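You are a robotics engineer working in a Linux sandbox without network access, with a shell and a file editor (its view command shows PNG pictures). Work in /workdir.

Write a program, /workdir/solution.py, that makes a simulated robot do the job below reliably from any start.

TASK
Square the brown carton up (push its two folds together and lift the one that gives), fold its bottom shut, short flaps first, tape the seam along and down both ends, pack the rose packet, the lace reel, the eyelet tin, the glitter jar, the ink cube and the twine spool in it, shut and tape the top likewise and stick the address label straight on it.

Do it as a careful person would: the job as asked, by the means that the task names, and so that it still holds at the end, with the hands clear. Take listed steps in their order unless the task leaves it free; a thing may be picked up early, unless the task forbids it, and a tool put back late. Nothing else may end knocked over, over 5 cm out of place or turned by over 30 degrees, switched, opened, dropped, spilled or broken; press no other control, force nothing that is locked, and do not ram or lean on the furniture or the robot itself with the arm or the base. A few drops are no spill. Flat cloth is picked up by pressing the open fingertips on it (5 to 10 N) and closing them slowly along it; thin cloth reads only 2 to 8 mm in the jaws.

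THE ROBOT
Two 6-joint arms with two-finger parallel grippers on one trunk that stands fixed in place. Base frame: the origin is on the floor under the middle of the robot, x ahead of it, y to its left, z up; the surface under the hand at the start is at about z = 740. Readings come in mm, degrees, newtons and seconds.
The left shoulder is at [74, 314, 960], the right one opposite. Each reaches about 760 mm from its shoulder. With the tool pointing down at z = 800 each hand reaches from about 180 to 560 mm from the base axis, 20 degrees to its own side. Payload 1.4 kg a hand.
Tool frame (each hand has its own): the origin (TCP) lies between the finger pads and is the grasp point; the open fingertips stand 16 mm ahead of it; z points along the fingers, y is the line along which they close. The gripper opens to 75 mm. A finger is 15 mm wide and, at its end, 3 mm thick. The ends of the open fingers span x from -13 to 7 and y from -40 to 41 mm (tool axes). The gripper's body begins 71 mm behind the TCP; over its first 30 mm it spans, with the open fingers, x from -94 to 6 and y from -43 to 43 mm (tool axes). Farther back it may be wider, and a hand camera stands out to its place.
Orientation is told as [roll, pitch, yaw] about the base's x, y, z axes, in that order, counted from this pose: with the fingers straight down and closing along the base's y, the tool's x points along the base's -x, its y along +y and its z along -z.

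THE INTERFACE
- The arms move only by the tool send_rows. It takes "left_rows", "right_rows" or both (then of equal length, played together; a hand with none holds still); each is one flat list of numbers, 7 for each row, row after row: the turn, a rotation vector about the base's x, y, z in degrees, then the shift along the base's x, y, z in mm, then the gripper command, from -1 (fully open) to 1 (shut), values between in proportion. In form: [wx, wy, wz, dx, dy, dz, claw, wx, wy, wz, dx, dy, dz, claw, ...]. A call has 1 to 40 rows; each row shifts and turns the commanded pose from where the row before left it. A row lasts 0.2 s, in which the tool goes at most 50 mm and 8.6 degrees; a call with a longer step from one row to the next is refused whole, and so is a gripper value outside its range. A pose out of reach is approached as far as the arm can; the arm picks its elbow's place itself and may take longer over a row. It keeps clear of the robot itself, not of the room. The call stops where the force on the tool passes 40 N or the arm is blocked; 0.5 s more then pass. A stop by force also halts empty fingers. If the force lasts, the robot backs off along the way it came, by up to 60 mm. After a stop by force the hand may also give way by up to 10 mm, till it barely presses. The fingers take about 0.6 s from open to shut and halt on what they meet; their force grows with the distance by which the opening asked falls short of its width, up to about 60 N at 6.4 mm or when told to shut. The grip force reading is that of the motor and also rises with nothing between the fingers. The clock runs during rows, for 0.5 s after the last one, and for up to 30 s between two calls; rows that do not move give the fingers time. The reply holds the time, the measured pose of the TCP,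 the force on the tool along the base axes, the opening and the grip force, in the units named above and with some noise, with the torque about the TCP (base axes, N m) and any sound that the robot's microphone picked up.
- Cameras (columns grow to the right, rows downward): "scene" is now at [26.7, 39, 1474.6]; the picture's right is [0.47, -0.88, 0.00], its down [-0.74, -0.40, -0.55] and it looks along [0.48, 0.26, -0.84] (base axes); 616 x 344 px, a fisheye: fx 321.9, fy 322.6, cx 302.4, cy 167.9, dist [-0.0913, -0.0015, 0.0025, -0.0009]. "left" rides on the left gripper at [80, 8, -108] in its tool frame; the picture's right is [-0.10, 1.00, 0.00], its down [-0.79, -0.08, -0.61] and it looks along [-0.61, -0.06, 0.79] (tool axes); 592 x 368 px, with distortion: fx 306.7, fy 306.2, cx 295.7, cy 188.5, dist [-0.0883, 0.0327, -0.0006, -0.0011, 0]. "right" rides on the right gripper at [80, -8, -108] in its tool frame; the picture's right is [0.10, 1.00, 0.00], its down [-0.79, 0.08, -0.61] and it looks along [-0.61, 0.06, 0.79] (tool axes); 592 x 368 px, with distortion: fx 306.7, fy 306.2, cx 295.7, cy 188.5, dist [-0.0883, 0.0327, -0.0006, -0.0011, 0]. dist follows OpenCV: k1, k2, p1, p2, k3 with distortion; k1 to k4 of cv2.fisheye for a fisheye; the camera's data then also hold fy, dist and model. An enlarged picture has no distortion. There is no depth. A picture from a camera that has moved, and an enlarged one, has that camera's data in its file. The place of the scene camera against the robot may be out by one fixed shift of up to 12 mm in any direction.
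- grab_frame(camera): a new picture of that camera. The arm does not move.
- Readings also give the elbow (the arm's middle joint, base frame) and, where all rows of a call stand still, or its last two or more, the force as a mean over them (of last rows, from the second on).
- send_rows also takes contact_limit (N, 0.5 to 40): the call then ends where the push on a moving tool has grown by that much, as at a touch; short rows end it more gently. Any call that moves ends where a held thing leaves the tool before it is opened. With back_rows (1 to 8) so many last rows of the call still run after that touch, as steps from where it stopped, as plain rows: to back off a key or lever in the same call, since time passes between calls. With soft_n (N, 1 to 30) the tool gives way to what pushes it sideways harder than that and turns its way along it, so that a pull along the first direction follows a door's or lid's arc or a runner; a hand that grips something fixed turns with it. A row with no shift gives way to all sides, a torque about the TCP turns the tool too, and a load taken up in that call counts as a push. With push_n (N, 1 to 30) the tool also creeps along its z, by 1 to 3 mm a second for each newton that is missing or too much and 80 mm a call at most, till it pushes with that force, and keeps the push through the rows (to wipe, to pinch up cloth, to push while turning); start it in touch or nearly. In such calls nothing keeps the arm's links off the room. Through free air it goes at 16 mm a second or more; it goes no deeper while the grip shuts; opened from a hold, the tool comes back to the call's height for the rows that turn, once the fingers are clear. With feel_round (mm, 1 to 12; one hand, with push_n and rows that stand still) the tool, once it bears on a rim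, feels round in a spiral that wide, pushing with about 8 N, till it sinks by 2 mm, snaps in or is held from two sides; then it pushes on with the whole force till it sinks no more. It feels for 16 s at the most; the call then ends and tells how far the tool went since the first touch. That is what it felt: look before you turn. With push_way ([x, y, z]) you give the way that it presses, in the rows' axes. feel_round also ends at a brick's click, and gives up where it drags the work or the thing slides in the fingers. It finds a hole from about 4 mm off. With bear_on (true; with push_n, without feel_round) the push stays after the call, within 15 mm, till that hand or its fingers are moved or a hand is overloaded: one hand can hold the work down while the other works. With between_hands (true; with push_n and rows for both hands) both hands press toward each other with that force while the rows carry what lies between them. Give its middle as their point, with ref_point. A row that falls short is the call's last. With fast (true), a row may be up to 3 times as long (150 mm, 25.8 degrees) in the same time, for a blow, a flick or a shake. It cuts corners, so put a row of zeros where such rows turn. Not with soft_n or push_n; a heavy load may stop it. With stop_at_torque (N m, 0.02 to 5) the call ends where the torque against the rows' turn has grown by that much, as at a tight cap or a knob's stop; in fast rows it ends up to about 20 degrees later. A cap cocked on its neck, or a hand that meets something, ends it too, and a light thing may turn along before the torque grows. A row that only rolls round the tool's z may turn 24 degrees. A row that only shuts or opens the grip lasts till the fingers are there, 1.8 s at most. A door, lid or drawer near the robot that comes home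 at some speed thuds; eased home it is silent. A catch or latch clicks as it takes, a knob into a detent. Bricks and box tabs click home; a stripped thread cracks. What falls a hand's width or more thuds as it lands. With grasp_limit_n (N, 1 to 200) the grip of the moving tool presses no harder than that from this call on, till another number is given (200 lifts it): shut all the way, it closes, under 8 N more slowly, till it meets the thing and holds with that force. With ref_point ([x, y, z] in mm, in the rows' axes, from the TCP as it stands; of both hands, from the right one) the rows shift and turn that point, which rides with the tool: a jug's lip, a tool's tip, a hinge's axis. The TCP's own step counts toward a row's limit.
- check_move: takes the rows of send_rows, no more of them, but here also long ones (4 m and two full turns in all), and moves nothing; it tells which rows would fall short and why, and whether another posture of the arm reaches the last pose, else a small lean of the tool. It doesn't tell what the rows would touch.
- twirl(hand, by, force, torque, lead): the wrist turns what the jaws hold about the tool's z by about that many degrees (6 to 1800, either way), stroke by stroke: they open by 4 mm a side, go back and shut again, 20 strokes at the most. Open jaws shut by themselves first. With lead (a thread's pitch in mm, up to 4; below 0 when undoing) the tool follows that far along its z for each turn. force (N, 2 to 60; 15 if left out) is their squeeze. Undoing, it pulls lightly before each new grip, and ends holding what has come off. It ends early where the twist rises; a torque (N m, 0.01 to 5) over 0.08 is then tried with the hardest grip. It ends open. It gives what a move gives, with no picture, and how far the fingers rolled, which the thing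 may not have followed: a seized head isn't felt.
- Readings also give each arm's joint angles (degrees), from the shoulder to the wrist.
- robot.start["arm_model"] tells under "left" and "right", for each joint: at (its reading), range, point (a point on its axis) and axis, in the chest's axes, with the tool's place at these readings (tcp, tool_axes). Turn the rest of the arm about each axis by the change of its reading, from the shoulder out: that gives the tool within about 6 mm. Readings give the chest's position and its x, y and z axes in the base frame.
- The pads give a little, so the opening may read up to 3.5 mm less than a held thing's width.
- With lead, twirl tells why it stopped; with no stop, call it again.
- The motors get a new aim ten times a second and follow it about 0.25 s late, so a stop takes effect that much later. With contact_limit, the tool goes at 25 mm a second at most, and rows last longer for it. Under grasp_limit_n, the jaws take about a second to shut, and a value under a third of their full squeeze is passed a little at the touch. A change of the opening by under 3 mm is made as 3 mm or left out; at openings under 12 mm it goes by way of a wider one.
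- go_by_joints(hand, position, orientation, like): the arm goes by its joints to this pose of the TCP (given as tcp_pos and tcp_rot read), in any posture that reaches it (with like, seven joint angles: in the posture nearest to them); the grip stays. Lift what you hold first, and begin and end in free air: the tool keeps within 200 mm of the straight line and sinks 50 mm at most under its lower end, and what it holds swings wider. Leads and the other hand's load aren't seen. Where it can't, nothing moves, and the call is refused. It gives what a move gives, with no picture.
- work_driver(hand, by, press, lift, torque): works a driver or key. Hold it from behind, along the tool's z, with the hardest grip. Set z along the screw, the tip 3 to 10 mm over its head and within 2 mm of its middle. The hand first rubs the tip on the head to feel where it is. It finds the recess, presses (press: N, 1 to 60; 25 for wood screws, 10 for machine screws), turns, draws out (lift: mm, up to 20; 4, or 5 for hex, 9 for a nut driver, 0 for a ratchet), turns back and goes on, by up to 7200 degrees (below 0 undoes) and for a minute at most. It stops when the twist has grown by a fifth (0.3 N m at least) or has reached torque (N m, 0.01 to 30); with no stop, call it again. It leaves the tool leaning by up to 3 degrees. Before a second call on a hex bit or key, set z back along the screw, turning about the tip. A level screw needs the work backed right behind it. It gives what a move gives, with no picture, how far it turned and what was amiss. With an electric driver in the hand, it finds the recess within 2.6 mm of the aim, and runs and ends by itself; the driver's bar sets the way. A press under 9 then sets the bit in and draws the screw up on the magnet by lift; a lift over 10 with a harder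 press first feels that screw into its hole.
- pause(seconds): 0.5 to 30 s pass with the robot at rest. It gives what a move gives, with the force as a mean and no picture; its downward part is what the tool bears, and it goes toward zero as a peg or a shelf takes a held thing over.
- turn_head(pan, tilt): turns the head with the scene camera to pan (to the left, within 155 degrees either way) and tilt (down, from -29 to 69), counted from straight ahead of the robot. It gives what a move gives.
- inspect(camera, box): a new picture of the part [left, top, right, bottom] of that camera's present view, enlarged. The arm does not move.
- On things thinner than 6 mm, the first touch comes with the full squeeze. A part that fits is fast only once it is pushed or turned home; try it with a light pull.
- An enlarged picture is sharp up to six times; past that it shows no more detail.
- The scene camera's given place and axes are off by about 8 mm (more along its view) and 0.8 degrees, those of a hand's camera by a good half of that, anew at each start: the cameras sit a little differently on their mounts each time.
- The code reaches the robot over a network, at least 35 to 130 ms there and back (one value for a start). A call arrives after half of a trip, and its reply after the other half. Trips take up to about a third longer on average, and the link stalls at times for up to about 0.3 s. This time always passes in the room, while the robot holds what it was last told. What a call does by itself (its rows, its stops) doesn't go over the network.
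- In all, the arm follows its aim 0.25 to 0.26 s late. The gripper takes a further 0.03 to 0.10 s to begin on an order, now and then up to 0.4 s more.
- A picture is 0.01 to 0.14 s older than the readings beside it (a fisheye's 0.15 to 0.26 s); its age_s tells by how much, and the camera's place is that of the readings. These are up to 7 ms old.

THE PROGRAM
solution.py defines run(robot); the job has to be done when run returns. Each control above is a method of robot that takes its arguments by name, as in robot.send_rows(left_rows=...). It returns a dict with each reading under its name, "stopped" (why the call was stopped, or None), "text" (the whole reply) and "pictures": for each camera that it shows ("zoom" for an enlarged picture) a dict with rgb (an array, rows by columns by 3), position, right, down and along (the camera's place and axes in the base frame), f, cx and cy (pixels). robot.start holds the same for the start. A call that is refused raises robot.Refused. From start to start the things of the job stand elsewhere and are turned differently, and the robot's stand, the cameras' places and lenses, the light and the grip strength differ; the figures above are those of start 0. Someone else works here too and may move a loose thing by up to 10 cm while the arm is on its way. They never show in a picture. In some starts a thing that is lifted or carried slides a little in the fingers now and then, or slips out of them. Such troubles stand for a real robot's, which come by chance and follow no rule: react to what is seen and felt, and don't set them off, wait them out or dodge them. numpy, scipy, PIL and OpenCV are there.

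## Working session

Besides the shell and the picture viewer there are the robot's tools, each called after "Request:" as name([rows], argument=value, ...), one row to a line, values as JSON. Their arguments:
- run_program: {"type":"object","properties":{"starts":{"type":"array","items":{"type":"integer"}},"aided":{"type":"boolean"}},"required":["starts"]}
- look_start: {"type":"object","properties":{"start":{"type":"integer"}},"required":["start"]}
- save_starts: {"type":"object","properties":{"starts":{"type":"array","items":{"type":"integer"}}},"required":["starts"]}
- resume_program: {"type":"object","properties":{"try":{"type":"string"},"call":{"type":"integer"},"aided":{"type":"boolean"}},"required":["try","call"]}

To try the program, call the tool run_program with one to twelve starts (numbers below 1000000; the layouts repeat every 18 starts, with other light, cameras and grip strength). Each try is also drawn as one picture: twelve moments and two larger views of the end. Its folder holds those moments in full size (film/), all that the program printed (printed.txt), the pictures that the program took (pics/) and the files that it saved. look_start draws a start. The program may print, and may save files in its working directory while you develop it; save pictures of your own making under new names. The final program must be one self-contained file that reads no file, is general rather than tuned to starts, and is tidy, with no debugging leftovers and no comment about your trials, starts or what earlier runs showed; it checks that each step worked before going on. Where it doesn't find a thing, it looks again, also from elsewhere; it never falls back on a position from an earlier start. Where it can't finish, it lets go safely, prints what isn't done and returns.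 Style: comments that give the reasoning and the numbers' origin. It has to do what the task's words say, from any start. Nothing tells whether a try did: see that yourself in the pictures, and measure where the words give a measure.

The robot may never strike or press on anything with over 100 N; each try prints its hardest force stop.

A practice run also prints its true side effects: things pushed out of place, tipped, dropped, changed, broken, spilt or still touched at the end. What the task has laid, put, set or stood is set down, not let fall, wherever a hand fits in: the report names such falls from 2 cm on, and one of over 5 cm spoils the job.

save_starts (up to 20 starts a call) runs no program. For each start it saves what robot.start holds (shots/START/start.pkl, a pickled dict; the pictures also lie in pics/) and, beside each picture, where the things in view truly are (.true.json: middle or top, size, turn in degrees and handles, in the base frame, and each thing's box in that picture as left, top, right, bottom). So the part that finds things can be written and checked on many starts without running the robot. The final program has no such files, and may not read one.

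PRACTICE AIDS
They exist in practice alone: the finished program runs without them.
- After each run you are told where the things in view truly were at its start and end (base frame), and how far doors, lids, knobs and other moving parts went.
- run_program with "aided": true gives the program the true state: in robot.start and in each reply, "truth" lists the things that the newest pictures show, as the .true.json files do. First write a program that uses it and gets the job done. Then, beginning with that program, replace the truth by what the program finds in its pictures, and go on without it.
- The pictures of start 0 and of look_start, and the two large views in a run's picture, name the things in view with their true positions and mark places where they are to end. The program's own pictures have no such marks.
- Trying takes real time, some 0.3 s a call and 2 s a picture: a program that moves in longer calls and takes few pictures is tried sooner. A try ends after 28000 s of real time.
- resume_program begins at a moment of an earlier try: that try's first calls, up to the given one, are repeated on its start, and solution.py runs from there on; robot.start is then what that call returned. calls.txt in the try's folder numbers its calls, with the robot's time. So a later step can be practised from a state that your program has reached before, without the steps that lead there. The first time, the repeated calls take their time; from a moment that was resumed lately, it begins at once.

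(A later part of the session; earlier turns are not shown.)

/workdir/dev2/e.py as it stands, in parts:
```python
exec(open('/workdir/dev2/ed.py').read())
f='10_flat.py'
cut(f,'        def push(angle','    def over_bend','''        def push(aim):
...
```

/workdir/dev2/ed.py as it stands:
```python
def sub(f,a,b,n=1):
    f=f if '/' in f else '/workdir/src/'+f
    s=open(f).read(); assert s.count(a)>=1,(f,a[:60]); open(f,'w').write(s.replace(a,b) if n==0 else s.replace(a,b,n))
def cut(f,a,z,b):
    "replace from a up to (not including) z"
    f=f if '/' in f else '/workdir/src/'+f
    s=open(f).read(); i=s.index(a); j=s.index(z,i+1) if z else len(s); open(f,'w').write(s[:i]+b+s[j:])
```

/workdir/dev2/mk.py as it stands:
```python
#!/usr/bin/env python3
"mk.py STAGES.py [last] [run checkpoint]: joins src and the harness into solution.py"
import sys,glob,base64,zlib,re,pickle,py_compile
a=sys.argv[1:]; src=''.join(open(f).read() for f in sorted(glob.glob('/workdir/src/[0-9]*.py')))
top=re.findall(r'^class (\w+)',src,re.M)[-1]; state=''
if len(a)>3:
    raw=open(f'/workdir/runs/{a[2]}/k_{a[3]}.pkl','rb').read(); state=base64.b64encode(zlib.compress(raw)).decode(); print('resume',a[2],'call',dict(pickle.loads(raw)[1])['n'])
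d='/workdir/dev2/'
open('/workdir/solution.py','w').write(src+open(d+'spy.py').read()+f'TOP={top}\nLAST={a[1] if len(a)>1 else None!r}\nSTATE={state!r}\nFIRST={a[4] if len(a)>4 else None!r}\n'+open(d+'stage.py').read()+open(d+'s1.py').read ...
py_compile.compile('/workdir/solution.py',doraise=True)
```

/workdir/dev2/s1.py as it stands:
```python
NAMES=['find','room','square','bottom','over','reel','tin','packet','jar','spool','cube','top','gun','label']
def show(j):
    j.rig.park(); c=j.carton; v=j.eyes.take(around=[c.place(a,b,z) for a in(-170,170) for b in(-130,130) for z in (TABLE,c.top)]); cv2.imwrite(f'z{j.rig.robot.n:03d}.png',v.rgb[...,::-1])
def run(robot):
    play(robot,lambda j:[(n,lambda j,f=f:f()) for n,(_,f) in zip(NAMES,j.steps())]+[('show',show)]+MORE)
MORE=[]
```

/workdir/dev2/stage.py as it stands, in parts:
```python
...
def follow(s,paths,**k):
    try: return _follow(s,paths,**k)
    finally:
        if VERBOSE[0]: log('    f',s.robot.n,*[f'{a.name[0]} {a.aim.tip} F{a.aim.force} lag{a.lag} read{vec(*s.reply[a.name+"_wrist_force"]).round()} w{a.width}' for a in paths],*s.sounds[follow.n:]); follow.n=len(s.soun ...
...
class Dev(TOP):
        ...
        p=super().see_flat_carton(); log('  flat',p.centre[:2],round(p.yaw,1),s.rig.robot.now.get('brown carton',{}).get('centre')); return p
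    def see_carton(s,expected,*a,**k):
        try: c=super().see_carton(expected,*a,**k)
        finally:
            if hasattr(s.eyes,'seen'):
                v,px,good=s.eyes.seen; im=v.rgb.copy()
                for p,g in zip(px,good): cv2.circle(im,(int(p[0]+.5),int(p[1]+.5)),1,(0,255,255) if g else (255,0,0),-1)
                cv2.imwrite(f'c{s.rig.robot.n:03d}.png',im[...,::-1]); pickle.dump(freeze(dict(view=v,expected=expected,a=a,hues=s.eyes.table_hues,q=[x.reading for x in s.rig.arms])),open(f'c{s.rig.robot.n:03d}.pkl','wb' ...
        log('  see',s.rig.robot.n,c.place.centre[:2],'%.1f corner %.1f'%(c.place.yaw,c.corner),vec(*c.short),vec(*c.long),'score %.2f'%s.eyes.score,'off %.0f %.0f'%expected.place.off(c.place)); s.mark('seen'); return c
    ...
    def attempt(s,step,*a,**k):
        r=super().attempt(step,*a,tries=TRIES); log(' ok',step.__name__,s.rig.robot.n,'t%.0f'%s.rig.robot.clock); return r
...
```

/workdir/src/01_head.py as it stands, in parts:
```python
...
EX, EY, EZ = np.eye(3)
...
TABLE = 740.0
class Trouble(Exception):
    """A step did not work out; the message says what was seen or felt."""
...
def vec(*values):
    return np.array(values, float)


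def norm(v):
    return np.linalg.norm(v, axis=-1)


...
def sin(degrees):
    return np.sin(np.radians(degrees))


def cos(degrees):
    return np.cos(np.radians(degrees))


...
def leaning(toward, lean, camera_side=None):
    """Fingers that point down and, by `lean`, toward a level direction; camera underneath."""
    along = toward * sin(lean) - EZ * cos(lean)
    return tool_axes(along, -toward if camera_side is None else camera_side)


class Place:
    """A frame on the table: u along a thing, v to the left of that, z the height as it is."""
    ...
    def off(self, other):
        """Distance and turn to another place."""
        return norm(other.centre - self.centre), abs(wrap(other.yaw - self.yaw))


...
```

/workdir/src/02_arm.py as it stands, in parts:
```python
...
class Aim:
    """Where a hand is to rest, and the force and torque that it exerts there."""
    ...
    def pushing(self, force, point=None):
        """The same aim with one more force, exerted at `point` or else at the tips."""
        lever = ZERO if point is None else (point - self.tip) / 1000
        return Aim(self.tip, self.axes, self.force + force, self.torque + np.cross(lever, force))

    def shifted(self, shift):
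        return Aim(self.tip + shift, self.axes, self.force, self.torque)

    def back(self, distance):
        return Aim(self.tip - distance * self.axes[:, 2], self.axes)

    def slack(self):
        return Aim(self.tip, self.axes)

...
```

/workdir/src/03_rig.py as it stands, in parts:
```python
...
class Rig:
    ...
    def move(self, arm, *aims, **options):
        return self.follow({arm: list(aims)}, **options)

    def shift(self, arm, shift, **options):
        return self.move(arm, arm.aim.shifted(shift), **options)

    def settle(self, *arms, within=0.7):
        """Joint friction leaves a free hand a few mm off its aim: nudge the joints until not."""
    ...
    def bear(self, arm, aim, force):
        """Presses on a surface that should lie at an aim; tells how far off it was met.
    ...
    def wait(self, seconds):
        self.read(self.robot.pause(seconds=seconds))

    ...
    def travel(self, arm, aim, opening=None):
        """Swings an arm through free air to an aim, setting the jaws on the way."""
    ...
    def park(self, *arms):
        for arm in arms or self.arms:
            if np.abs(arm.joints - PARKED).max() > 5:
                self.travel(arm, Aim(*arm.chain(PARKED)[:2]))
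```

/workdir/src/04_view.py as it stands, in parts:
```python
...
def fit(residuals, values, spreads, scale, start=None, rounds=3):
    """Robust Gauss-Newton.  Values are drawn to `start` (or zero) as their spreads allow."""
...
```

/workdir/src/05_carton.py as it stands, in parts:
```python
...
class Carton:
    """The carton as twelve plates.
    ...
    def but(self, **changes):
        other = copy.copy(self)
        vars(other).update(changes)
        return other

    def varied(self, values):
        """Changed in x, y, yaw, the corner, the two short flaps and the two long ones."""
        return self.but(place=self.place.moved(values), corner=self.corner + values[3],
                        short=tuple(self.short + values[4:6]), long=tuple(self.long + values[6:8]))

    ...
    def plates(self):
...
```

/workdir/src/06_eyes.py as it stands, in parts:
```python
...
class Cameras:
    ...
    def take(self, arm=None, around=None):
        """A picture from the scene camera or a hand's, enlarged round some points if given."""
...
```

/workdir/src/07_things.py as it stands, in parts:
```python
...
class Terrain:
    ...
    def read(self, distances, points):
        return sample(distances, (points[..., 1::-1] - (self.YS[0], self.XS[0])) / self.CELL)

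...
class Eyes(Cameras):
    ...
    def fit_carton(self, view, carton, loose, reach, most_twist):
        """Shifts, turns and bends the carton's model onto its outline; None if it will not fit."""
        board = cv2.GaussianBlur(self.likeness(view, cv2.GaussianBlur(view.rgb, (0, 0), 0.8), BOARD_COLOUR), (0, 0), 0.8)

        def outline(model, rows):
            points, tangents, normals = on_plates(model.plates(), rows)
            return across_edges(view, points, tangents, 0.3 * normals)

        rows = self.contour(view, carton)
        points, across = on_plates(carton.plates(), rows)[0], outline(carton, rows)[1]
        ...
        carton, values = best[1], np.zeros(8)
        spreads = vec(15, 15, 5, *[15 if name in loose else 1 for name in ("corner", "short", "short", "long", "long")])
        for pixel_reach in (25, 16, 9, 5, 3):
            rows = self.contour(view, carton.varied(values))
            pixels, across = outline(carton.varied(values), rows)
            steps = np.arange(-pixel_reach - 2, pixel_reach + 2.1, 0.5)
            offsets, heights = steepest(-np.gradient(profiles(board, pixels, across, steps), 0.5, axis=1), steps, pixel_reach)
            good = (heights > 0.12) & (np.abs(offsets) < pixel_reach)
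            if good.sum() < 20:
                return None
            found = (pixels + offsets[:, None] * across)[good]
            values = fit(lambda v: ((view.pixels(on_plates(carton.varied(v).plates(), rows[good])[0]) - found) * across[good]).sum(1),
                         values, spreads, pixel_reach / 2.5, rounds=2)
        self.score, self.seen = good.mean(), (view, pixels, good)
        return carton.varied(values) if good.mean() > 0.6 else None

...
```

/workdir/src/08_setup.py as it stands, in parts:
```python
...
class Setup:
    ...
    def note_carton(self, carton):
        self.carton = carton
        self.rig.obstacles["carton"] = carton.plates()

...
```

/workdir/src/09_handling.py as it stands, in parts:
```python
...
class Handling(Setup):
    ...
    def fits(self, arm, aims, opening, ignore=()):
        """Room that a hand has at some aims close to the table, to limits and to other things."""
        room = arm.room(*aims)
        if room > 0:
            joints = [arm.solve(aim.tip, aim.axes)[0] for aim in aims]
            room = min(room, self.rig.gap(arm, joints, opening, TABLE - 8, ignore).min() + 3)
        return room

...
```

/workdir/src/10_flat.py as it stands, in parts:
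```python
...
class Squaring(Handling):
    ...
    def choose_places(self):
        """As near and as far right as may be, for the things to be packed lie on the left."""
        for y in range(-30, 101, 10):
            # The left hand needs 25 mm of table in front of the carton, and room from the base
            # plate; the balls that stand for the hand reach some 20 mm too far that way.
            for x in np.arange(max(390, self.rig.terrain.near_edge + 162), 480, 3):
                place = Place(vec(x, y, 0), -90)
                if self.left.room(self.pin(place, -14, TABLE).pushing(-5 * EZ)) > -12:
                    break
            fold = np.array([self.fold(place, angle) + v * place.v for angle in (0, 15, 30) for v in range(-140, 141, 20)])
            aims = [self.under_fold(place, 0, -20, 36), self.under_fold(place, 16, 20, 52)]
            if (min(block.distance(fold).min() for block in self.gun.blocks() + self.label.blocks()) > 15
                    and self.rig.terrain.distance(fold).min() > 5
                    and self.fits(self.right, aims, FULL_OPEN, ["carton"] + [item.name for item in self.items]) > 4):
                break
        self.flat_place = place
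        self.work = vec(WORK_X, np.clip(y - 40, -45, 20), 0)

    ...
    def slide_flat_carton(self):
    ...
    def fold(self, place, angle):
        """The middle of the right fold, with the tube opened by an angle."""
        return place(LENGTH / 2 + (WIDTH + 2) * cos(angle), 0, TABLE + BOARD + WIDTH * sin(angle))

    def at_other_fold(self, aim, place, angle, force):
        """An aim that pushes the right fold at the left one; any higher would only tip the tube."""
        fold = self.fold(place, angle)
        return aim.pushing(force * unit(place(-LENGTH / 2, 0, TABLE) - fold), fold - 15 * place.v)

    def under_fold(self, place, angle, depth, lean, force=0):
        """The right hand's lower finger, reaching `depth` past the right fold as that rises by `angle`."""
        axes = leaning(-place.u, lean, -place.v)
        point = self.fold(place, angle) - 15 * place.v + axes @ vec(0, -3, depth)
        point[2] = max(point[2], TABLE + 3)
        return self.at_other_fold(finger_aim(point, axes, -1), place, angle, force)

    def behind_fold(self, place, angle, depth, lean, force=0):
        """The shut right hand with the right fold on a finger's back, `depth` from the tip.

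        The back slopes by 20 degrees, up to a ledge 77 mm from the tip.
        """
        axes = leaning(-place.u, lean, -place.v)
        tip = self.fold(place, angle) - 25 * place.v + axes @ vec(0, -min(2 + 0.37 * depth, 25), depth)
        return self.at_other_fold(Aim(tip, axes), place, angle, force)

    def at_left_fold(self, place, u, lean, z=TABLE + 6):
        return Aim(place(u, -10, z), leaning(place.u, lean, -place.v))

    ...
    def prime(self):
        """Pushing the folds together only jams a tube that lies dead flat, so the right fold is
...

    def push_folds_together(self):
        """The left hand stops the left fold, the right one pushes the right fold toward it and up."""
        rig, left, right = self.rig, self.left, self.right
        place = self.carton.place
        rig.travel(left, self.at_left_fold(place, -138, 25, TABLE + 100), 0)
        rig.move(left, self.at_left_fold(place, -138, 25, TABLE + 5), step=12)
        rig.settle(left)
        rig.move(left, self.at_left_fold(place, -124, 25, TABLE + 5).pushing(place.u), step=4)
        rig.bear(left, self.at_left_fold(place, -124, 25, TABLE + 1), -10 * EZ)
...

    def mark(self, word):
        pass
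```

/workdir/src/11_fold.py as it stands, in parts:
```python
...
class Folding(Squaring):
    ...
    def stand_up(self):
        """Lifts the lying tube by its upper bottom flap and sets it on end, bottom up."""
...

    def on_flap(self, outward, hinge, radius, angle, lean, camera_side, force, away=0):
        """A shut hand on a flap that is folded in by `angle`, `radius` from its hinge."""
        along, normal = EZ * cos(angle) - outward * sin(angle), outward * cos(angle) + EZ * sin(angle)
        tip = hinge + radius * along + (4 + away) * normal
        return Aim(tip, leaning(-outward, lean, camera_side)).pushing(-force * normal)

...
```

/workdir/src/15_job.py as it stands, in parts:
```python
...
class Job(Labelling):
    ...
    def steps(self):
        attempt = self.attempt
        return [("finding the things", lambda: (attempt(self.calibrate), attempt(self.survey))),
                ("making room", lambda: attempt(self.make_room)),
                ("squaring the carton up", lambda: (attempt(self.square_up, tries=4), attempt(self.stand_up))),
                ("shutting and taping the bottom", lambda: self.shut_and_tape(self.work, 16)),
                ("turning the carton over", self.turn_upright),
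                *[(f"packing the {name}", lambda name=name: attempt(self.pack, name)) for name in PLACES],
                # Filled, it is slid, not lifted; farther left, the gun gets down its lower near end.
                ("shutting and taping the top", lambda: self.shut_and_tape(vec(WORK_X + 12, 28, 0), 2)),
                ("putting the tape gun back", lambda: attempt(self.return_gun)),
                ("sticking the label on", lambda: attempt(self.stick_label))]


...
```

```bash
cd /workdir
cat > /tmp/e1.py <<'E'
exec(open('/workdir/dev2/ed.py').read())
F='10_flat.py'
cut(F,'    def push_folds_together(','    def mark(','''    def stop_left_fold(self):
        """The left hand's shut fingers stand on the table against the left fold."""
        rig, arm, place = self.rig, self.left, self.carton.place
        rig.travel(arm, self.at_left_fold(place, -138, 25, TABLE + 100), 0)
        rig.move(arm, self.at_left_fold(place, -138, 25, TABLE + 5), step=12)
        rig.settle(arm)
        rig.move(arm, self.at_left_fold(place, -124, 25, TABLE + 5).pushing(place.u), step=4)
        rig.bear(arm, self.at_left_fold(place, -124, 25, TABLE + 1), -10 * EZ)
        self.mark("stop")

    def squeeze(self, aim):
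        """Takes the right hand to an aim while the left one braces; tells how far short it stays."""
        stop, u = self.left.aim, self.carton.place.u
        braced = stop.slack().pushing(0.7 * norm(aim.force) * u - 10 * EZ)
        self.rig.follow({self.right: [aim], self.left: [braced]}, step=5, rest=1)
        self.mark("push")
        return self.right.lag @ u

    def push_ajar(self):
        """The first push is the hardest, and the fold would slide up a bare finger.  So it is taken
        into the corner between finger and palm.  Still flat, the tube stops the hand 15 mm short."""
        rig, place = self.rig, self.carton.place
        scoop = [self.under_fold(place, *at) for at in ((4, 8, 36), (12, 20, 42), (22, 45, 55), (32, 60, 54))]
        rig.move(self.right, *scoop[2:], step=6)
        if all(self.squeeze(self.under_fold(place, 37, 84, 51, force)) > 3 for force in (5, 10, 16, 24)):
            raise Trouble("the carton does not open")
        # The jaws take no wider angle.  Held there for a while, the tube comes to rest at 8 degrees.
        rig.wait(8)
        self.squeeze(scoop[3])
        rig.move(self.right, *scoop[2::-1], scoop[0].shifted(25 * place.u + 5 * EZ), step=5)
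        self.right.jaws = 0
        rig.move(self.right, self.behind_fold(place, 8).shifted(25 * place.u + 20 * EZ), step=6)
        self.note_carton(self.carton.but(corner=8))

    def push_square(self):
        """The shut right hand carries the right fold up its arc.  Returns the place as that hand felt it."""
        felt, corner = self.carton.place, self.carton.corner
        self.rig.move(self.right, self.behind_fold(felt, corner).shifted(12 * felt.u), step=6)
        for _ in range(2):
            felt = Place(felt(self.squeeze(self.behind_fold(felt, corner, 5)), 0, 0), felt.yaw)
        for angle in (14, 22, 34, 48, 62, 76):
            # A hand that meets nothing swings 20 mm past its aim.
            if angle > corner and self.squeeze(self.behind_fold(felt, angle, 7)) < -15 and corner < 15:
                raise Trouble("the carton's fold slipped off the finger")
        return felt

    def over_bend(self, felt):
        """Let go at 90 degrees, the tube falls back to 30.  Bent to its limit of 135, it keeps 90."""
        rig, left, right, start = self.rig, self.left, self.right, self.carton.place
        slide = max((self.flat_place(83, 0, 0) - start.centre) @ start.u, 0)

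        def slid(place, angle):
            return Place(place(slide * max(cos(angle) / cos(119), 0), 0, 0), place.yaw)

        def pressing(angle, force):
            place = slid(felt, 119)
            aim = self.behind_fold(place, angle, force / 5, depth=74 + 18 * sin(self.back_lean(angle)))
            return aim.pushing(-force * EZ, self.fold(place, angle))

        # The left hand slides the lower wall along, while the right one holds the upper wall back.
        for angle, lean in ((84, 30), (92, 37), (101, 45), (110, 52), (119, 58)):
            sliding = self.at_left_fold(slid(start, angle), -124 + 12 * cos(angle), lean, TABLE + 12)
            rig.follow({right: [self.behind_fold(slid(felt, angle), angle, 5, depth=(angle - 40) / 2)],
                        left: [sliding.pushing(4 * start.u)]}, step=6)
        self.mark("bent")
        # The ledge comes down on the upper wall; from then on the table's grip holds the lower one.
        rig.move(right, self.behind_fold(slid(felt, 119), 119, 5, depth=62), pressing(123, 8), step=5)
        place = slid(start, 119)
        rig.move(left, left.aim.slack().shifted(-30 * place.u + 4 * EZ), step=6)
        rig.move(left, self.at_left_fold(place, -236, 58, TABLE + 70), self.at_left_fold(place, -336, 30, TABLE + 180), step=25)
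        self.mark("alone")
        rig.move(right, pressing(129, 9), pressing(135, 10), step=5)
        rig.wait(12)
        self.mark("held")
        rig.move(right, *[pressing(angle, 0) for angle in (130, 118, 106)], pressing(100, 0).shifted(12 * EZ), step=6)
        rig.shift(right, 35 * EZ + 25 * place.u, step=6)
        self.mark("freed")
        rig.move(right, Aim(right.aim.tip + 90 * EZ + 40 * place.u, leaning(place.v, 20)), step=25)
        self.note_carton(self.carton.but(place=place, corner=93))

    def square_up(self):
        """Opens the lying tube to a right angle, from flat or from wherever a failed go has left it."""
        if self.carton.corner > 7:
            self.see_carton([self.carton.but(corner=corner) for corner in (3, 20, 40, 65, 90)], ["corner"])
        if self.carton.corner < 7:
            self.slide_flat_carton()
            self.prime()
            self.stop_left_fold()
            self.push_ajar()
        else:
            self.stop_left_fold()
            place = self.carton.place
            self.rig.travel(self.right, self.behind_fold(place, self.carton.corner).shifted(25 * place.u + 40 * EZ), 0)
        self.over_bend(self.push_square())
        corner = self.see_carton([self.carton], ["corner"]).corner
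        if not 82 < corner < 102:
            raise Trouble(f"the carton's corner rests at {corner:.0f} degrees")

    def see_carton(self, guesses=None, loose=()):
        """Locates the carton with the scene camera, near its last place and then farther off.

        It may look like any of `guesses`; `loose` names the angles that are in doubt.
        """
        guesses = guesses or [self.carton]
        self.rig.park()
        corners = np.array([plate.centre + plate.axes @ (plate.half * (a, b, 0)) for guess in guesses
                            for plate in guess.plates() for a in (-1, 1) for b in (-1, 1)])
        for reach, twist in ((25, 10), (115, 30), (170, 90)):
            margin = (reach + 15 + twist / 2) * (EX + EY)
            view = self.eyes.take(around=np.r_[corners + margin, corners - margin])
            share, carton = max((self.eyes.fit_carton(view, guess, loose, reach, twist) for guess in guesses),
                                key=lambda pair: pair[0])
            if share > (0.6 if reach > 25 else 0.75):           # of its outline that shows where it should
                self.note_carton(carton)
                moved = min(guess.place.off(carton.place)[0] for guess in guesses)
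                return self.see_carton(None, loose) if reach > 25 and moved > 10 else carton
        raise Trouble("the carton does not look as it should")

''')
cut(F,'    def behind_fold(','    def at_left_fold(','''    def back_lean(self, angle):
        """The fold sticks to a finger's back as long as that faces the left fold to within 15 degrees."""
        return np.interp(angle, (8, 22, 48, 76, 101, 135), (24, 18, 9, 0, -9, -22))

    def behind_fold(self, place, angle, force=0, depth=19):
        """The shut right hand with the right fold on a finger's back, `depth` from the tip.

        The back slopes by 20 degrees, up to a ledge 77 mm from the tip.
        """
        axes = leaning(-place.u, self.back_lean(angle), -place.v)
        tip = self.fold(place, angle) - 25 * place.v + axes @ vec(0, -min(2 + 0.37 * depth, 25), depth)
        return self.at_other_fold(Aim(tip, axes), place, angle, force)

''')
sub(F,'''            aims = [self.under_fold(place, 0, -20, 36), self.under_fold(place, 16, 20, 52)]
''','''            aims = [self.under_fold(place, 0, -25, 36), self.under_fold(place, 16, 20, 52)]
''')
sub('07_things.py','''        """Shifts, turns and bends the carton's model onto its outline; None if it will not fit."""''','''        """Shifts, turns and bends the carton's model onto its outline; also tells what share of that fits."""''')
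sub('07_things.py','''            if good.sum() < 20:
                return None''','''            if good.sum() < 20:
                return 0, None''')
sub('07_things.py','return carton.varied(values) if good.mean() > 0.6 else None','return good.mean(), carton.varied(values)')
E
python3 /tmp/e1.py; grep -n "see_carton" src/*.py; cat src/12_tape.py src/13_pack.py src/14_label.py
```

```text
src/10_flat.py:247:            self.see_carton([self.carton.but(corner=corner) for corner in (3, 20, 40, 65, 90)], ["corner"])
src/10_flat.py:258:        corner = self.see_carton([self.carton], ["corner"]).corner
src/10_flat.py:262:    def see_carton(self, guesses=None, loose=()):
src/10_flat.py:279:                return self.see_carton(None, loose) if reach > 25 and moved > 10 else carton
src/11_fold.py:51:        self.see_carton(self.carton, ["corner"])
src/11_fold.py:73:        self.see_carton(self.carton)
src/11_fold.py:95:            seen = self.see_carton(self.carton).place
src/12_tape.py:129:        self.see_carton(self.carton, ["long"])
src/12_tape.py:141:        self.see_carton(self.carton)
src/13_pack.py:19:        self.see_carton(self.carton)
src/13_pack.py:52:        self.see_carton(self.carton, ["corner"])
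src/13_pack.py:95:        self.see_carton(self.carton, park=False)
src/14_label.py:45:        place, top = self.see_carton(self.carton).place, self.carton.top


# --------------------------------------------------------------------------------- taping

# In the gun's frame (u from the handle to the roller, v to the blade's side, z up as it lies).
ROLLER, ROLLER_RADIUS = vec(234, -33, 0), 12.5
GUN_MIDDLE, GUN_WEIGHT = vec(125, 10, -5), 4.8
GUN_BALLS = vec((-45, 0, 0, 18), (0, 0, 0, 18), (55, 30, 0, 30), (127, 28, 0, 56), (185, -15, 0, 38), (228, -22, 0, 36))
HANDLE_HEIGHT = TABLE + 29
ROLLING = 9                           # N on the roller; tape takes hold from about 6 N


class GunGrip:
    """How the right hand holds the gun's handle: `along` it, and leaning toward the roller."""

    def __init__(self, along, lean, camera_side):
        self.camera_side = camera_side
        self.axes = tool_axes(vec(sin(lean), 0, -cos(lean)), camera_side * EX)
        self.tip = along * EX + TIP_AHEAD * self.axes[:, 2]

    def at(self, origin, axes, borne=1):
        aim = Aim(origin + axes @ self.tip, axes @ self.axes)
        return aim.pushing(borne * GUN_WEIGHT * EZ, origin + axes @ GUN_MIDDLE)

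    def lying(self, place, lift=0, borne=0):
        return self.at(place(0, 0, HANDLE_HEIGHT + lift), place.axes, borne)

    def rolling(self, roller, axes, force=ZERO):
        return self.at(roller - axes @ ROLLER, axes).pushing(force, roller)

    def gun_in(self, pose):
        """The gun's origin and axes, given the hand's pose."""
        axes = pose.axes @ self.axes.T
        return pose.tip - axes @ self.tip, axes

    def cargo(self):
        return np.c_[(GUN_BALLS[:, :3] - self.tip) @ self.axes, GUN_BALLS[:, 3]]


# Taping needs the camera toward the roller, and for that the gun has to lie turned to the left.
# As it lies at first it takes another grip, more upright the nearer it is to the base plate.
TAPING_GRIP = GunGrip(40, 22, 1)
CARRYING_GRIPS = [GunGrip(30, lean, -1) for lean in (25, 12, 0, -10, 35)]


class Taping(Folding):
    """Handles the tape gun.  It is drawn toward the robot, nose down."""

    gun_home = gun_rest = None        # where it belongs, and where it waits between the seams

    def gun_ease(self, grip, place):
        return self.fits(self.right, [grip.lying(place), grip.lying(place, 90), grip.lying(place, 45, 1)], 56, [self.gun.name])

    def carrying_grip(self, *places):
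        return max(CARRYING_GRIPS, key=lambda grip: min(12, *(self.gun_ease(grip, place) for place in places)))

    def choose_gun_rest(self, carrying):
        """A free place beside the work where both grips reach the gun."""
        terrain, rated = self.rig.terrain, []
        for x, y, yaw in grid(np.arange(250, 400, 15), np.arange(-500, -360, 15), (55, 65, 75)).reshape(-1, 3):
            place = Place(vec(x, y, 0), yaw)
            centres = place(0, 0, TABLE + 10) + GUN_BALLS[:, :3] @ place.axes.T
            room = min((terrain.distance(centres) - GUN_BALLS[:, 3]).min(),
                       (norm((centres - self.work)[:, :2]) - GUN_BALLS[:, 3]).min() - 150,     # the turning carton
                       terrain.read(terrain.to_edge, centres[3:]).min() - 25)
            if room > 3:
                rated.append((min(room, 15, *(self.gun_ease(grip, place) for grip in (carrying, TAPING_GRIP)))
                              - norm(place.centre - vec(300, -410, 0)) / 50 - abs(yaw - 65) / 10, place))
        rating, place = max(rated, key=lambda pair: pair[0], default=(-9, None))
        if rating < -2:
            raise Trouble("there is no room to lay the tape gun ready")
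        return place

    def take_gun(self, grip):
        rig, arm, gun = self.rig, self.right, self.gun
        # The fingers hide the gun from the hand's camera unless the hand stands off to that side.
        rig.travel(arm, grip.lying(gun.place, 135).shifted(70 * grip.camera_side * gun.place.u + 20 * gun.place.v), FULL_OPEN)
        self.look("over")
        if not self.still_there(arm, gun):
            raise Trouble("the tape gun has been moved")
        arm.jaws = 56
        rig.move(arm, grip.lying(gun.place, 80), grip.lying(gun.place, 40), step=20)
        rig.settle(arm, within=1)
        rig.move(arm, grip.lying(gun.place))
        rig.settle(arm, within=1.5)
        if not 18 < rig.grip(arm, 0) < 26:
            rig.grip(arm, 56)
            raise Trouble("the fingers missed the tape gun's handle")
        rig.move(arm, grip.lying(gun.place, 3, 1), grip.lying(gun.place, 60, 1), step=8, rest=1)
        arm.cargo = grip.cargo()
        rig.obstacles[gun.name] = []

    def lay_gun(self, grip, place):
        rig, arm = self.rig, self.right
        rig.travel(arm, grip.lying(place, 60, 1))
        rig.move(arm, grip.lying(place, 12, 1))
        rig.settle(arm, within=1.5)
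        rig.move(arm, grip.lying(place, 0, 1), grip.lying(place), step=3)
        rig.grip(arm, 56)
        arm.cargo = arm.cargo[:0]
        rig.move(arm, grip.lying(place, 90), step=20)
        self.note(self.gun, place)

    def lay_gun_ready(self):
        self.look_for(self.gun)
        if self.gun_home and self.gun.place.off(self.gun_rest)[0] < 25 and self.gun_ease(TAPING_GRIP, self.gun.place) > 2:
            return
        grip = self.carrying_grip(self.gun.place)
        self.gun_rest = self.choose_gun_rest(grip)
        self.take_gun(grip)
        self.gun_home = self.gun_home or self.gun.place
        self.lay_gun(grip, self.gun_rest)
        self.look_for(self.gun)

    def return_gun(self):
        self.look_for(self.gun)
        grip = self.carrying_grip(self.gun.place, self.gun_home)
        self.take_gun(grip)
        self.lay_gun(grip, self.gun_home)
        self.look_for(self.gun)
        distance, twist = self.gun.place.off(self.gun_home)
        if distance > 25 or twist > 10:
            raise Trouble("the tape gun is not back in its place")

    def tape_shut(self):
        """Folds the long flaps and tapes them; False if they jam on the short ones."""
        rig, grip = self.rig, TAPING_GRIP
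        self.lay_gun_ready()
        self.see_carton(self.carton, ["long"])
        if not self.fold_longs():
            return False
        self.take_gun(grip)
        try:
            self.tape_seam(grip)
        except Trouble:
            for arm in rig.arms:
                rig.back_off(arm)
            raise
        finally:
            self.lay_gun(grip, self.gun_rest)
        self.see_carton(self.carton)
        return True

    def look(self, word):
        pass

    def beside_tape(self, above, force=0):
        """The shut left hand on the left long flap, clear of the gun."""
        place = self.seam()
        return Aim(place(-40, 60, self.carton.top + 3 + above), leaning(-place.v, 46, -place.u)).pushing(-force * EZ)

    def tape_seam(self, grip):
        rig, left, right, place = self.rig, self.left, self.right, self.seam()
        wall, top = LENGTH / 2 + BOARD + ROLLER_RADIUS, ROLLER_RADIUS
        drift = np.zeros((2, 3))      # a shift and a turn that keep the roller on its track

        def roll(u, z, slope, force=(0, 0), step=4):
            roller, push = place(u, 0, self.carton.top + z), force[0] * place.u + force[1] * EZ
            axes = spin(drift[1]) @ place.axes @ turn(EY, slope) @ turn(EX, 90)
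            rig.follow({right: [grip.rolling(roller + drift[0], axes, push)],
                        left: [hold.pushing(-0.7 * force[0] * place.u)]}, step=step)
            origin, axes = grip.gun_in(right.pose)
            missing = roller - origin - axes @ ROLLER
            drift[0] = np.clip(drift[0] + 0.5 * (missing - push * (missing @ push) / (push @ push + 1e-9)), -12, 12)
            drift[1] = np.clip(drift[1] + 0.5 * np.degrees(np.cross(axes[:, 2], -place.v)), -5, 5)
            self.rolled(grip, u, z, slope, force, drift.ravel())

        hold = left.aim.pushing(-6 * EZ)
        rig.travel(right, grip.rolling(place(120, -130, self.carton.top + 40), place.axes @ turn(EY, 66) @ turn(EX, 90)))
        for u, z, slope in ((135, 36, 70), (160, 10, 73), (152, -54, 75)):
            roll(u, z, slope, step=15)
        rips = rig.heard("rip")
        roll(wall, -54, 75, (-3, 0))
        for z in (-54, -46, -36, -26, -14):
            roll(wall, z, 75, (-ROLLING, 0))
        # The end walls jut out under the flaps, and a roller that cuts a corner gets caught there.
        roll(wall, -12, 75, (-1, 0))
        roll(wall + 3, 18, 73, step=6)
        roll(106, 20, 72, step=6)
        roll(106, top, 72, (0, -4))
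        for u in (104, 90, 76, 62):
            roll(u, top, 72, (0, -ROLLING))
        self.mark("half")
        # The tape holds the flaps now, and the left hand makes way.
        rig.lift_off(left, 20 * EZ + 12 * place.v)
        left.jaws = 0
        rig.move(left, left.aim.shifted(50 * place.v), self.beside_tape(20), self.beside_tape(6), step=10)
        rig.bear(left, self.beside_tape(0), -20 * EZ)
        hold = left.aim
        for u in np.linspace(48, -108, 12):
            roll(u, top, np.interp(u, (-108, 60), (40, 72)), (0, -ROLLING), 5)
        roll(-112, top, 40, (0, -1))
        roll(-wall - 4, 14, 40, step=6)
        roll(-wall - 10, -18, 40, step=6)
        roll(-wall, -17, 40, (3, 0))
        for z in (-14, -22, -32, -42, -52):
            roll(-wall, z, 42, (ROLLING, 0))
        self.mark("near")
        # Raising the handle brings the blade down on the tape.
        for slope in (48, 54, 60):
            roll(-wall, -52, slope, (5, 0))
        for u, z in ((-150, -50), (-165, -20), (-165, 40)):
            roll(u, z, 62, step=8)
        rig.lift_off(left, 60 * EZ + 40 * place.v)
        self.mark("taped")
        # The tape rips off its roll audibly every 20 mm: 12 times along the seam, 3 down each end.
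        if rig.heard("rip") - rips < 18:
            raise Trouble("the tape did not take hold all the way")

    def rolled(self, *a):
        pass


# ------------------------------------------------------------------- turning over, packing

FLOOR = TABLE + 2 * BOARD

# The short flaps will sweep both ends of the box, so everything goes into three rows across its
# middle.  For each place: u (to the right) and v (away from the robot) where a thing is set
# down, the height of what it stands on, and the least and most that the hand can lean there.
PLACES = {"lace reel": (-23, 18, 0, (-8, -4)), "eyelet tin": (31, 18, 0, (11, 20)), "rose packet": (0, -20, 0, (-4, 6)),
          "glitter jar": (27, 1, 0, (9, 19)), "twine spool": (-21, 1, 0, (-8, -3)), "ink cube": (3, 1, 38, (-4, 8))}


class Packing(Taping):
    """Turns the carton right way up and fills it."""

    def turn_over(self):
        """Held between two fingertips below and behind its middle, the lifted carton swings over."""
        self.see_carton(self.carton)
        rig, place = self.rig, self.seam()
        inward = {arm: -arm.side * place.v for arm in rig.arms}
        spots = {arm: place(-25, 0, TABLE + 96) - (WIDTH / 2 + BOARD + 1) * way for arm, way in inward.items()}

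        def aim(arm, u, z, twist, out=0, force=0):
            # The walls are slippery to the fingers' corners, but not to their backs.
            return Aim(spots[arm] + u * place.u + z * EZ - out * inward[arm],
                       turn(place.v, twist) @ leaning(inward[arm], 48, -place.u)).pushing(force * inward[arm])

        def both(*stages, **options):
            rig.follow({arm: [aim(arm, *stage) for stage in stages] for arm in rig.arms}, **options)

        for arm in rig.arms:
            rig.travel(arm, aim(arm, 0, 20, -22, 25), 0)
        both((0, 0, -22, 10))
        rig.settle(*rig.arms, within=1.5)
        both((0, 0, -22), (0, 0, -22, -2, 3), step=3, rest=1)
        for arm, way in inward.items():
            spots[arm] = spots[arm] + way * ((arm.pose.tip - spots[arm]) @ way)
        both((0, 0, -22, 0, 8), step=4, rest=1)
        both((0, 104, -22, 0, 8), step=4, rest=5)
        self.mark("hanging")
        # Friction stops it a third short of upright; the hands turn it on, and the table does the rest.
        both((0, 104, 12, 0, 8), step=8, rest=2)
        self.mark("twisted")
        both((15, 80, 12, 0, 8), (50, 60, 12, 0, 8), (65, 40, 12, 0, 8), step=4)
        self.mark("low")
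        both((65, 15, 12, 0, 8), (60, -5, 12, 0, 8), step=4, rest=1)
        self.mark("down")
        both((60, -5, 12), (60, -5, 12, 10), step=4)
        both((60, 30, 0, 35))
        self.note_carton(Carton(Place(place(35, 0, 0), self.carton.place.yaw), corner=180 - self.carton.corner, shut_below=True))
        self.see_carton(self.carton, ["corner"])

    def crosswise(self):
        """The carton's place with u to the right."""
        return Place(self.carton.place.centre, -90 + wrap(self.carton.place.yaw + 90, 180))

    def way_in(self, aim):
        """Aims from above the flaps down to near one in the box.  High up, the hand must lean to reach."""
        outward = unit(at_height(aim.tip - self.left.points[0], 0))
        middle = self.crosswise()(0, 0, 0)
        return [Aim(at_height(aim.tip + share * (middle - aim.tip), TABLE + z), turn(np.cross(outward, EZ), lean) @ aim.axes)
                for z, lean, share in ((235, 16, 0.5), (165, 5, 0.5), (115, 0, 0.3), (90, 0, 0))]

    def in_box(self, grasp):
        """The aim that sets a held thing on its place, tilted if the hand cannot lean as it did."""
        box, thing = self.crosswise(), grasp.thing
        u, v, height, leans = PLACES[thing.name]
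        lean = np.clip(grasp.pitch, *leans)
        tilt = lean - grasp.pitch
        foot = box(u, v, FLOOR + height + thing.size[0] / 2 * sin(abs(tilt)))
        own = Place(ZERO, box.yaw - grasp.yaw)
        upright, rotation = grasp.at(own, 0), turn(box.v, -tilt)
        return Aim(foot + rotation @ upright.tip, rotation @ upright.axes)

    def take_for_packing(self, thing):
        """Picks a thing up with a lean that suits its place in the box."""
        low, high = PLACES[thing.name][3]
        for _ in range(6):
            grasps = [g for g in self.grasps(self.left, thing, thing.place) if low - 16 <= g.pitch <= high + 16]
            if not grasps and not self.move_aside(thing, self.round_carton()):
                break
            grasp = min(grasps, key=lambda g: max(low - g.pitch, g.pitch - high, 0) // 6, default=None)
            if grasp and self.pick(grasp):
                return grasp
        raise Trouble(f"the left hand gets no hold on the {thing.name}")

    def round_carton(self):
        box = self.crosswise()
        return [Block(box(200, 0, TABLE), box.axes, (LENGTH / 2 + 255, 190, 50))]

    def pack(self, name):
        rig, arm, thing = self.rig, self.left, next(item for item in self.items if item.name == name)
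        grasp = self.take_for_packing(thing)
        self.see_carton(self.carton, park=False)
        aim = self.in_box(grasp)
        way = self.way_in(aim)
        rig.travel(arm, way[0])
        if not self.holds(grasp):
            raise Trouble(f"the {thing.name} slipped out of the fingers")
        self.mark("way0")
        rig.move(arm, *way[1:], step=15)
        self.mark("way3")
        rig.settle(arm, within=1.2)
        self.mark("settled")
        rig.move(arm, aim.shifted(10 * EZ), step=8)
        rig.move(arm, aim.shifted(-EZ), step=3)
        self.mark("set")
        rig.grip(arm, thing.size[1] + 6)
        arm.cargo = arm.cargo[:0]
        rig.move(arm, aim.shifted(30 * EZ), step=8)
        u, v = PLACES[thing.name][:2]
        if abs(v) > 5:
            self.push_to_wall(thing, u, v, aim.axes)
        rig.move(arm, *way[::-1], step=20)
        box = self.crosswise()
        rig.travel(arm, Aim(box(-70, 0, TABLE + 235), leaning(box.u, 0)), FULL_OPEN)
        self.packed(thing)

    def push_to_wall(self, thing, u, v, axes):
        """The hand is too wide to set a thing down by a wall, so the shut fingers push it there."""
        rig, arm, box, side = self.rig, self.left, self.crosswise(), np.sign(v)
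        # The fingers' backs slope; they meet its upper edge 8 mm from their middle.
        first, last = abs(v) - thing.size[1] / 2 - 8 - 5, WIDTH / 2 - thing.size[1] - 8
        aims = [Aim(box(u, side * at, FLOOR + thing.height - 13) + 3 * axes[:, 0], axes) for at in (first, last)]
        rig.grip(arm, 0)
        rig.move(arm, aims[0].shifted(28 * EZ), aims[0], step=8)
        rig.move(arm, aims[1], step=4)
        rig.settle(arm, within=1.5)
        self.mark("pushed")
        rig.move(arm, aims[1].shifted(20 * EZ - 4 * side * box.v))

    def packed(self, thing):
        pass


# ------------------------------------------------------------------------------ the label

class Labelling(Packing):
    """Sticks the label where the instruction card shows it: lengthwise, midway along one flap."""

    def take_label(self):
        """Pinches the 22 mm that jut out of the feeder, and peels the rest off."""
        rig, arm = self.rig, self.right
        self.look_for(self.label)
        feeder = Place(self.label.place.centre, wrap(self.label.place.yaw, 180))
        aim = Aim(feeder(-45, 0, TABLE + self.label.height), leaning(feeder.u, 65, -feeder.v))
        rig.travel(arm, aim.shifted(12 * EZ - 50 * feeder.u), 30)
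        rig.move(arm, aim.shifted(-20 * feeder.u))
        rig.settle(arm)
        rig.move(arm, aim, step=5)
        rig.settle(arm, within=1.2)
        rig.grip(arm, 0, PINCH)
        self.mark("label")
        rig.move(arm, aim.shifted(15 * EZ), aim.shifted(50 * EZ - 10 * feeder.u), step=4)
        rig.move(arm, aim.shifted(130 * EZ - 70 * feeder.u))
        arm.cargo = vec((0, 0, 35, 42), (0, 20, 80, 45))
        rig.obstacles[self.label.name] = []
        if arm.width < 0.2:
            raise Trouble("the fingers missed the label")

    def lay_label(self):
        """The drooping far edge sticks first; the hand then swings down round it and slips out."""
        rig, arm, place = self.rig, self.right, self.seam()

        def at(u, above):
            return Aim(place(u, -43, self.carton.top + above), leaning(place.u, 62, -place.v))

        rig.travel(arm, at(-15, 125))
        rig.move(arm, at(-15, 85))
        rig.settle(arm)
        rig.move(arm, at(-19, 64), at(-29, 45), at(-37, 25), at(-42, 9), step=3)
        arm.jaws, arm.cargo = 12, arm.cargo[:0]
        rig.move(arm, at(-42, 14), rest=5)
        rig.move(arm, at(-55, 13), at(-75, 14), step=3)
        rig.move(arm, at(-110, 70))

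    def label_on_carton(self):
        place, top = self.see_carton(self.carton).place, self.carton.top
        view = self.eyes.take(around=[place(u, v, top) for u in (-140, 140) for v in (-110, 110)])
        return self.eyes.find(view, self.label, place.centre, 80, base=top - self.label.height)

    def stick_label(self):
        rig, arm = self.rig, self.right
        if not self.label_on_carton():
            self.take_label()
            self.lay_label()
        found = self.label_on_carton()
        if not found:
            raise Trouble("the label is not on the carton")
        place = Place(found.centre, wrap(found.yaw, 180))
        # Dabs, for wiping would drag the carton along.
        dabs = [self.pressing(place, (u, 0, self.carton.top), 0, 15) for u in np.linspace(46, -46, 5)]
        rig.travel(arm, dabs[0].shifted(60 * EZ), 44)
        for aim in dabs:
            rig.move(arm, aim.shifted(8 * EZ))
            rig.bear(arm, aim, -10 * EZ)
            self.mark("dab")
            rig.lift_off(arm, 10 * EZ)
        rig.shift(arm, 50 * EZ)
        askew = abs(wrap(place.yaw - self.carton.place.yaw, 180))
        if askew > 5:
            print(f"The label sits {askew:.0f} degrees askew.")
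```

```bash
cd /workdir; grep -h "  see " runs/06[3-9]*/out.txt runs/07*/out.txt | sed 's/.*corner/corner/' | awk '{print $(NF-3)}' | sort -n | tr '\n' ' '; cat > /tmp/e1.py <<'E'
exec(open('/workdir/dev2/ed.py').read())
import re,glob
for f in glob.glob('/workdir/src/1[1-4]*.py'):
    s=open(f).read()
    s=s.replace('see_carton(self.carton, ["','see_carton(["').replace('see_carton(self.carton, park=False)','see_carton(park=False)').replace('see_carton(self.carton)','see_carton()')
    open(f,'w').write(s)
F='10_flat.py'
sub(F,'def see_carton(self, guesses=None, loose=()):','def see_carton(self, loose=(), guesses=None, park=True):')
sub(F,'''        It may look like any of `guesses`; `loose` names the angles that are in doubt.
        """
        guesses = guesses or [self.carton]
        self.rig.park()
''','''        `loose` names the angles that are in doubt; after a mishap it may look like any of `guesses`.
        """
        guesses = guesses or [self.carton]
        if park:
            self.rig.park()
''')
sub(F,'self.see_carton(None, loose) if reach > 25 and moved > 10','self.see_carton(loose, park=False) if reach > 25 and moved > 10')
sub(F,'''        if self.carton.corner > 7:
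            self.see_carton([self.carton.but(corner=corner) for corner in (3, 20, 40, 65, 90)], ["corner"])
''','')
sub(F,'self.see_carton([self.carton], ["corner"])','self.see_carton(["corner"])')
sub('11_fold.py','''    def on_flap(''','''    def erect(self):
        if self.carton.corner > 7:                              # not the first go
            place = self.carton.place if self.carton.lying else self.flat_place
            self.see_carton(["corner"], [Carton(Place(self.work, -90))]
                            + [Carton(place, lying=True, corner=corner) for corner in (3, 20, 40, 65, 90)])
        if self.carton.lying and self.carton.corner < 82:
            self.square_up()
        if self.carton.lying:
            self.stand_up()

    def on_flap(''')
sub('15_job.py','(attempt(self.square_up, tries=4), attempt(self.stand_up))','attempt(self.erect, tries=4)')
S='/workdir/dev2/stage.py'
sub(S,'''    def see_carton(s,expected,*a,**k):
        try: c=super().see_carton(expected,*a,**k)''','''    def see_carton(s,*a,**k):
        expected=s.carton
        try: c=super().see_carton(*a,**k)''')
sub(S,'TRIES=1','TRIES=2')
E
python3 /tmp/e1.py; dev2/mk.py s1.py
```

```text
0.90 0.90 0.91 0.91 0.91 0.92 0.94 0.96 0.97 0.99 0.99 0.99 0.99 0.99 0.99 0.99 1.00 1.00 1.00 1.00 
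```

Request:
run_program(starts=[1,2], aided=true)

```text
start 1: the program ran to its end; ended at 558 s after 269 calls; force stops 0; side effects: none; picture: runs/080_start1/film.png
truly, at the start (base frame, mm): brown carton middle [454.0, 7.0, 742.0], turned -78.0 degrees; rose packet middle [617.0, 363.0, 757.0], turned 134.0 degrees; brown carton inside top [410.0, -2.0, 828.0], turned -78.0 degrees; lace reel middle [335.0, 168.0, 753.0], turned 90.0 degrees; eyelet tin middle [420.0, 217.0, 753.0], turned 70.0 degrees; glitter jar middle [414.0, 353.0, 759.0], turned 172.0 degrees; ink cube middle [559.0, 221.0, 752.0], turned 86.0 degrees; twine spool middle [633.0, 150.0, 759.0], turned -155.0 degrees; address label middle [711.0, -242.0, 815.0], turned -111.0 degrees; brown carton front bottom flap middle [362.0, -12.0, 742.0], turned to 0.0 degrees (shut 90.0, open 0.0); brown carton left bottom flap middle [359.0, 24.0, 749.0], turned to 0.0 degrees (shut 90.0, open 0.0); brown carton back bottom flap middle [397.0, -178.0, 752.0], turned to 0.0 degrees (shut 90.0, open 0.0); brown carton left wall middle [447.0, 42.0, 749.0], turned to 2.0 degrees (shut 90.0, open 0.0); brown carton back wall middle [488.0, -159.0, 752.0], turned to 178.0 degrees (shut 90.0, open 0.0); second stapler arm middle [466.0, 435.0, 781.0], turned to -0.0 degrees (shut 0.0, open 9.0); brown carton front top flap middle [546.0, 27.0, 742.0], turned to 0.0 degrees (shut 90.0, open 0.0)
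truly, at the end (base frame, mm): brown carton middle [482.0, 289.0, 941.0], turned 0.0 degrees; rose packet middle [621.0, 370.0, 757.0], turned 133.0 degrees; lace reel middle [324.0, 248.0, 753.0], turned 144.0 degrees; eyelet tin middle [390.0, 353.0, 753.0], turned 74.0 degrees; glitter jar middle [427.0, 385.0, 759.0], turned 151.0 degrees; ink cube middle [572.0, 332.0, 752.0], turned 84.0 degrees; twine spool middle [641.0, 159.0, 759.0], turned -174.0 degrees; address label middle [711.0, -242.0, 815.0], turned -111.0 degrees; brown carton left bottom flap middle [407.0, 352.0, 869.0], turned to 94.8 degrees (shut 90.0, open 0.0); brown carton left wall middle [364.0, 311.0, 857.0], turned to 87.7 degrees (shut 90.0, open 0.0); brown carton front bottom flap middle [482.0, 372.0, 927.0], turned to 53.1 degrees (shut 90.0, open 0.0); red tape gun middle [346.0, -350.0, 769.0], turned 65.0 degrees; second stapler arm middle [467.0, 435.0, 781.0], turned to -0.0 degrees (shut 0.0, open 9.0); brown carton back bottom flap middle [489.0, 399.0, 825.0], turned to 51.9 degrees (shut 90.0, open 0.0); brown carton left top flap middle [364.0, 224.0, 835.0], turned to 1.2 degrees (shut 90.0, open 0.0); parcel tape roll middle [485.0, -640.0, 764.0], turned -90.0 degrees
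truly, parts that move: brown carton front bottom flap turns from 90 (shut) to 0 (open) degrees: 0 at the start, -0.1 to 90.4 on the way, 53.1 at the end; brown carton left bottom flap turns from 90 (shut) to 0 (open) degrees: 0 at the start, 0 to 157.6 on the way, 94.8 at the end; brown carton back bottom flap turns from 90 (shut) to 0 (open) degrees: 0 at the start, -13.2 to 90.4 on the way, 51.9 at the end; brown carton left wall turns from 90 (shut) to 0 (open) degrees: 2 at the start, 2 to 128.4 on the way, 87.7 at the end; brown carton back wall turns from 90 (shut) to 0 (open) degrees: 178 at the start, 45 to 178 on the way, 92.3 at the end; second stapler arm turns from 0 (shut) to 9 (open) degrees: -0 at the start, -0 to -0 on the way, -0 at the end; brown carton front top flap turns from 90 (shut) to 0 (open) degrees: 0 at the start, 0 to 1.3 on the way, 1.1 at the end; brown carton left top flap turns from 90 (shut) to 0 (open) degrees: 0 at the start, 0 to 1.9 on the way, 1.2 at the end

start 2: the program ran to its end; ended at 654 s after 312 calls; force stops 0; side effects: none; picture: runs/080_start2/film.png
truly, at the start (base frame, mm): brown carton middle [441.0, -62.0, 742.0], turned -87.0 degrees; rose packet middle [486.0, 156.0, 757.0], turned -131.0 degrees; brown carton inside top [396.0, -64.0, 828.0], turned -87.0 degrees; lace reel middle [329.0, 250.0, 753.0], turned 83.0 degrees; eyelet tin middle [395.0, 327.0, 753.0], turned 15.0 degrees; glitter jar middle [681.0, 59.0, 759.0], turned -96.0 degrees; ink cube middle [653.0, 267.0, 752.0], turned -26.0 degrees; twine spool middle [568.0, 335.0, 759.0], turned -142.0 degrees; brown carton left bottom flap middle [349.0, -32.0, 749.0], turned to 0.0 degrees (shut 90.0, open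 0.0); brown carton front bottom flap middle [347.0, -67.0, 742.0], turned to 0.0 degrees (shut 90.0, open 0.0); brown carton left wall middle [439.0, -27.0, 749.0], turned to 2.0 degrees (shut 90.0, open 0.0); brown carton back bottom flap middle [357.0, -237.0, 752.0], turned to 0.0 degrees (shut 90.0, open 0.0); brown carton back wall middle [450.0, -232.0, 752.0], turned to 178.0 degrees (shut 90.0, open 0.0); brown carton left top flap middle [528.0, -22.0, 749.0], turned to 0.0 degrees (shut 90.0, open 0.0); brown carton front top flap middle [534.0, -56.0, 742.0], turned to 0.0 degrees (shut 90.0, open 0.0); second stapler arm middle [466.0, 435.0, 781.0], turned to -0.0 degrees (shut 0.0, open 9.0)
truly, at the end (base frame, mm): brown carton middle [453.0, 146.0, 887.0], turned -22.0 degrees; rose packet middle [327.0, 416.0, 757.0], turned -156.0 degrees; lace reel middle [329.0, 249.0, 753.0], turned 82.0 degrees; eyelet tin middle [405.0, 396.0, 753.0], turned 29.0 degrees; glitter jar middle [529.0, 361.0, 759.0], turned -34.0 degrees; ink cube middle [664.0, 269.0, 752.0], turned -22.0 degrees; twine spool middle [573.0, 349.0, 759.0], turned -144.0 degrees; address label middle [751.0, -222.0, 815.0], turned -89.0 degrees; brown carton left wall middle [375.0, 270.0, 898.0], turned to 87.7 degrees (shut 90.0, open 0.0); brown carton left bottom flap middle [418.0, 251.0, 936.0], turned to 96.2 degrees (shut 90.0, open 0.0); red tape gun middle [353.0, -348.0, 769.0], turned 65.0 degrees; second stapler arm middle [467.0, 435.0, 781.0], turned to -0.0 degrees (shut 0.0, open 9.0); brown carton left top flap middle [369.0, 273.0, 809.0], turned to 1.3 degrees (shut 90.0, open 0.0); parcel tape roll middle [485.0, -640.0, 764.0], turned -90.0 degrees
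truly, parts that move: brown carton left bottom flap turns from 90 (shut) to 0 (open) degrees: 0 at the start, 0 to 158.1 on the way, 96.2 at the end; brown carton front bottom flap turns from 90 (shut) to 0 (open) degrees: 0 at the start, -0.1 to 90.4 on the way, 90.4 at the end; brown carton left wall turns from 90 (shut) to 0 (open) degrees: 2 at the start, 2 to 135 on the way, 87.7 at the end; brown carton back bottom flap turns from 90 (shut) to 0 (open) degrees: 0 at the start, -12.4 to 90.4 on the way, 90.4 at the end; brown carton back wall turns from 90 (shut) to 0 (open) degrees: 178 at the start, 45 to 178 on the way, 92.3 at the end; brown carton left top flap turns from 90 (shut) to 0 (open) degrees: 0 at the start, 0 to 2.4 on the way, 1.3 at the end; brown carton front top flap turns from 90 (shut) to 0 (open) degrees: 0 at the start, 0 to 1.1 on the way, 1.1 at the end; second stapler arm turns from 0 (shut) to 9 (open) degrees: -0 at the start, -0 to -0 on the way, -0 at the end
```

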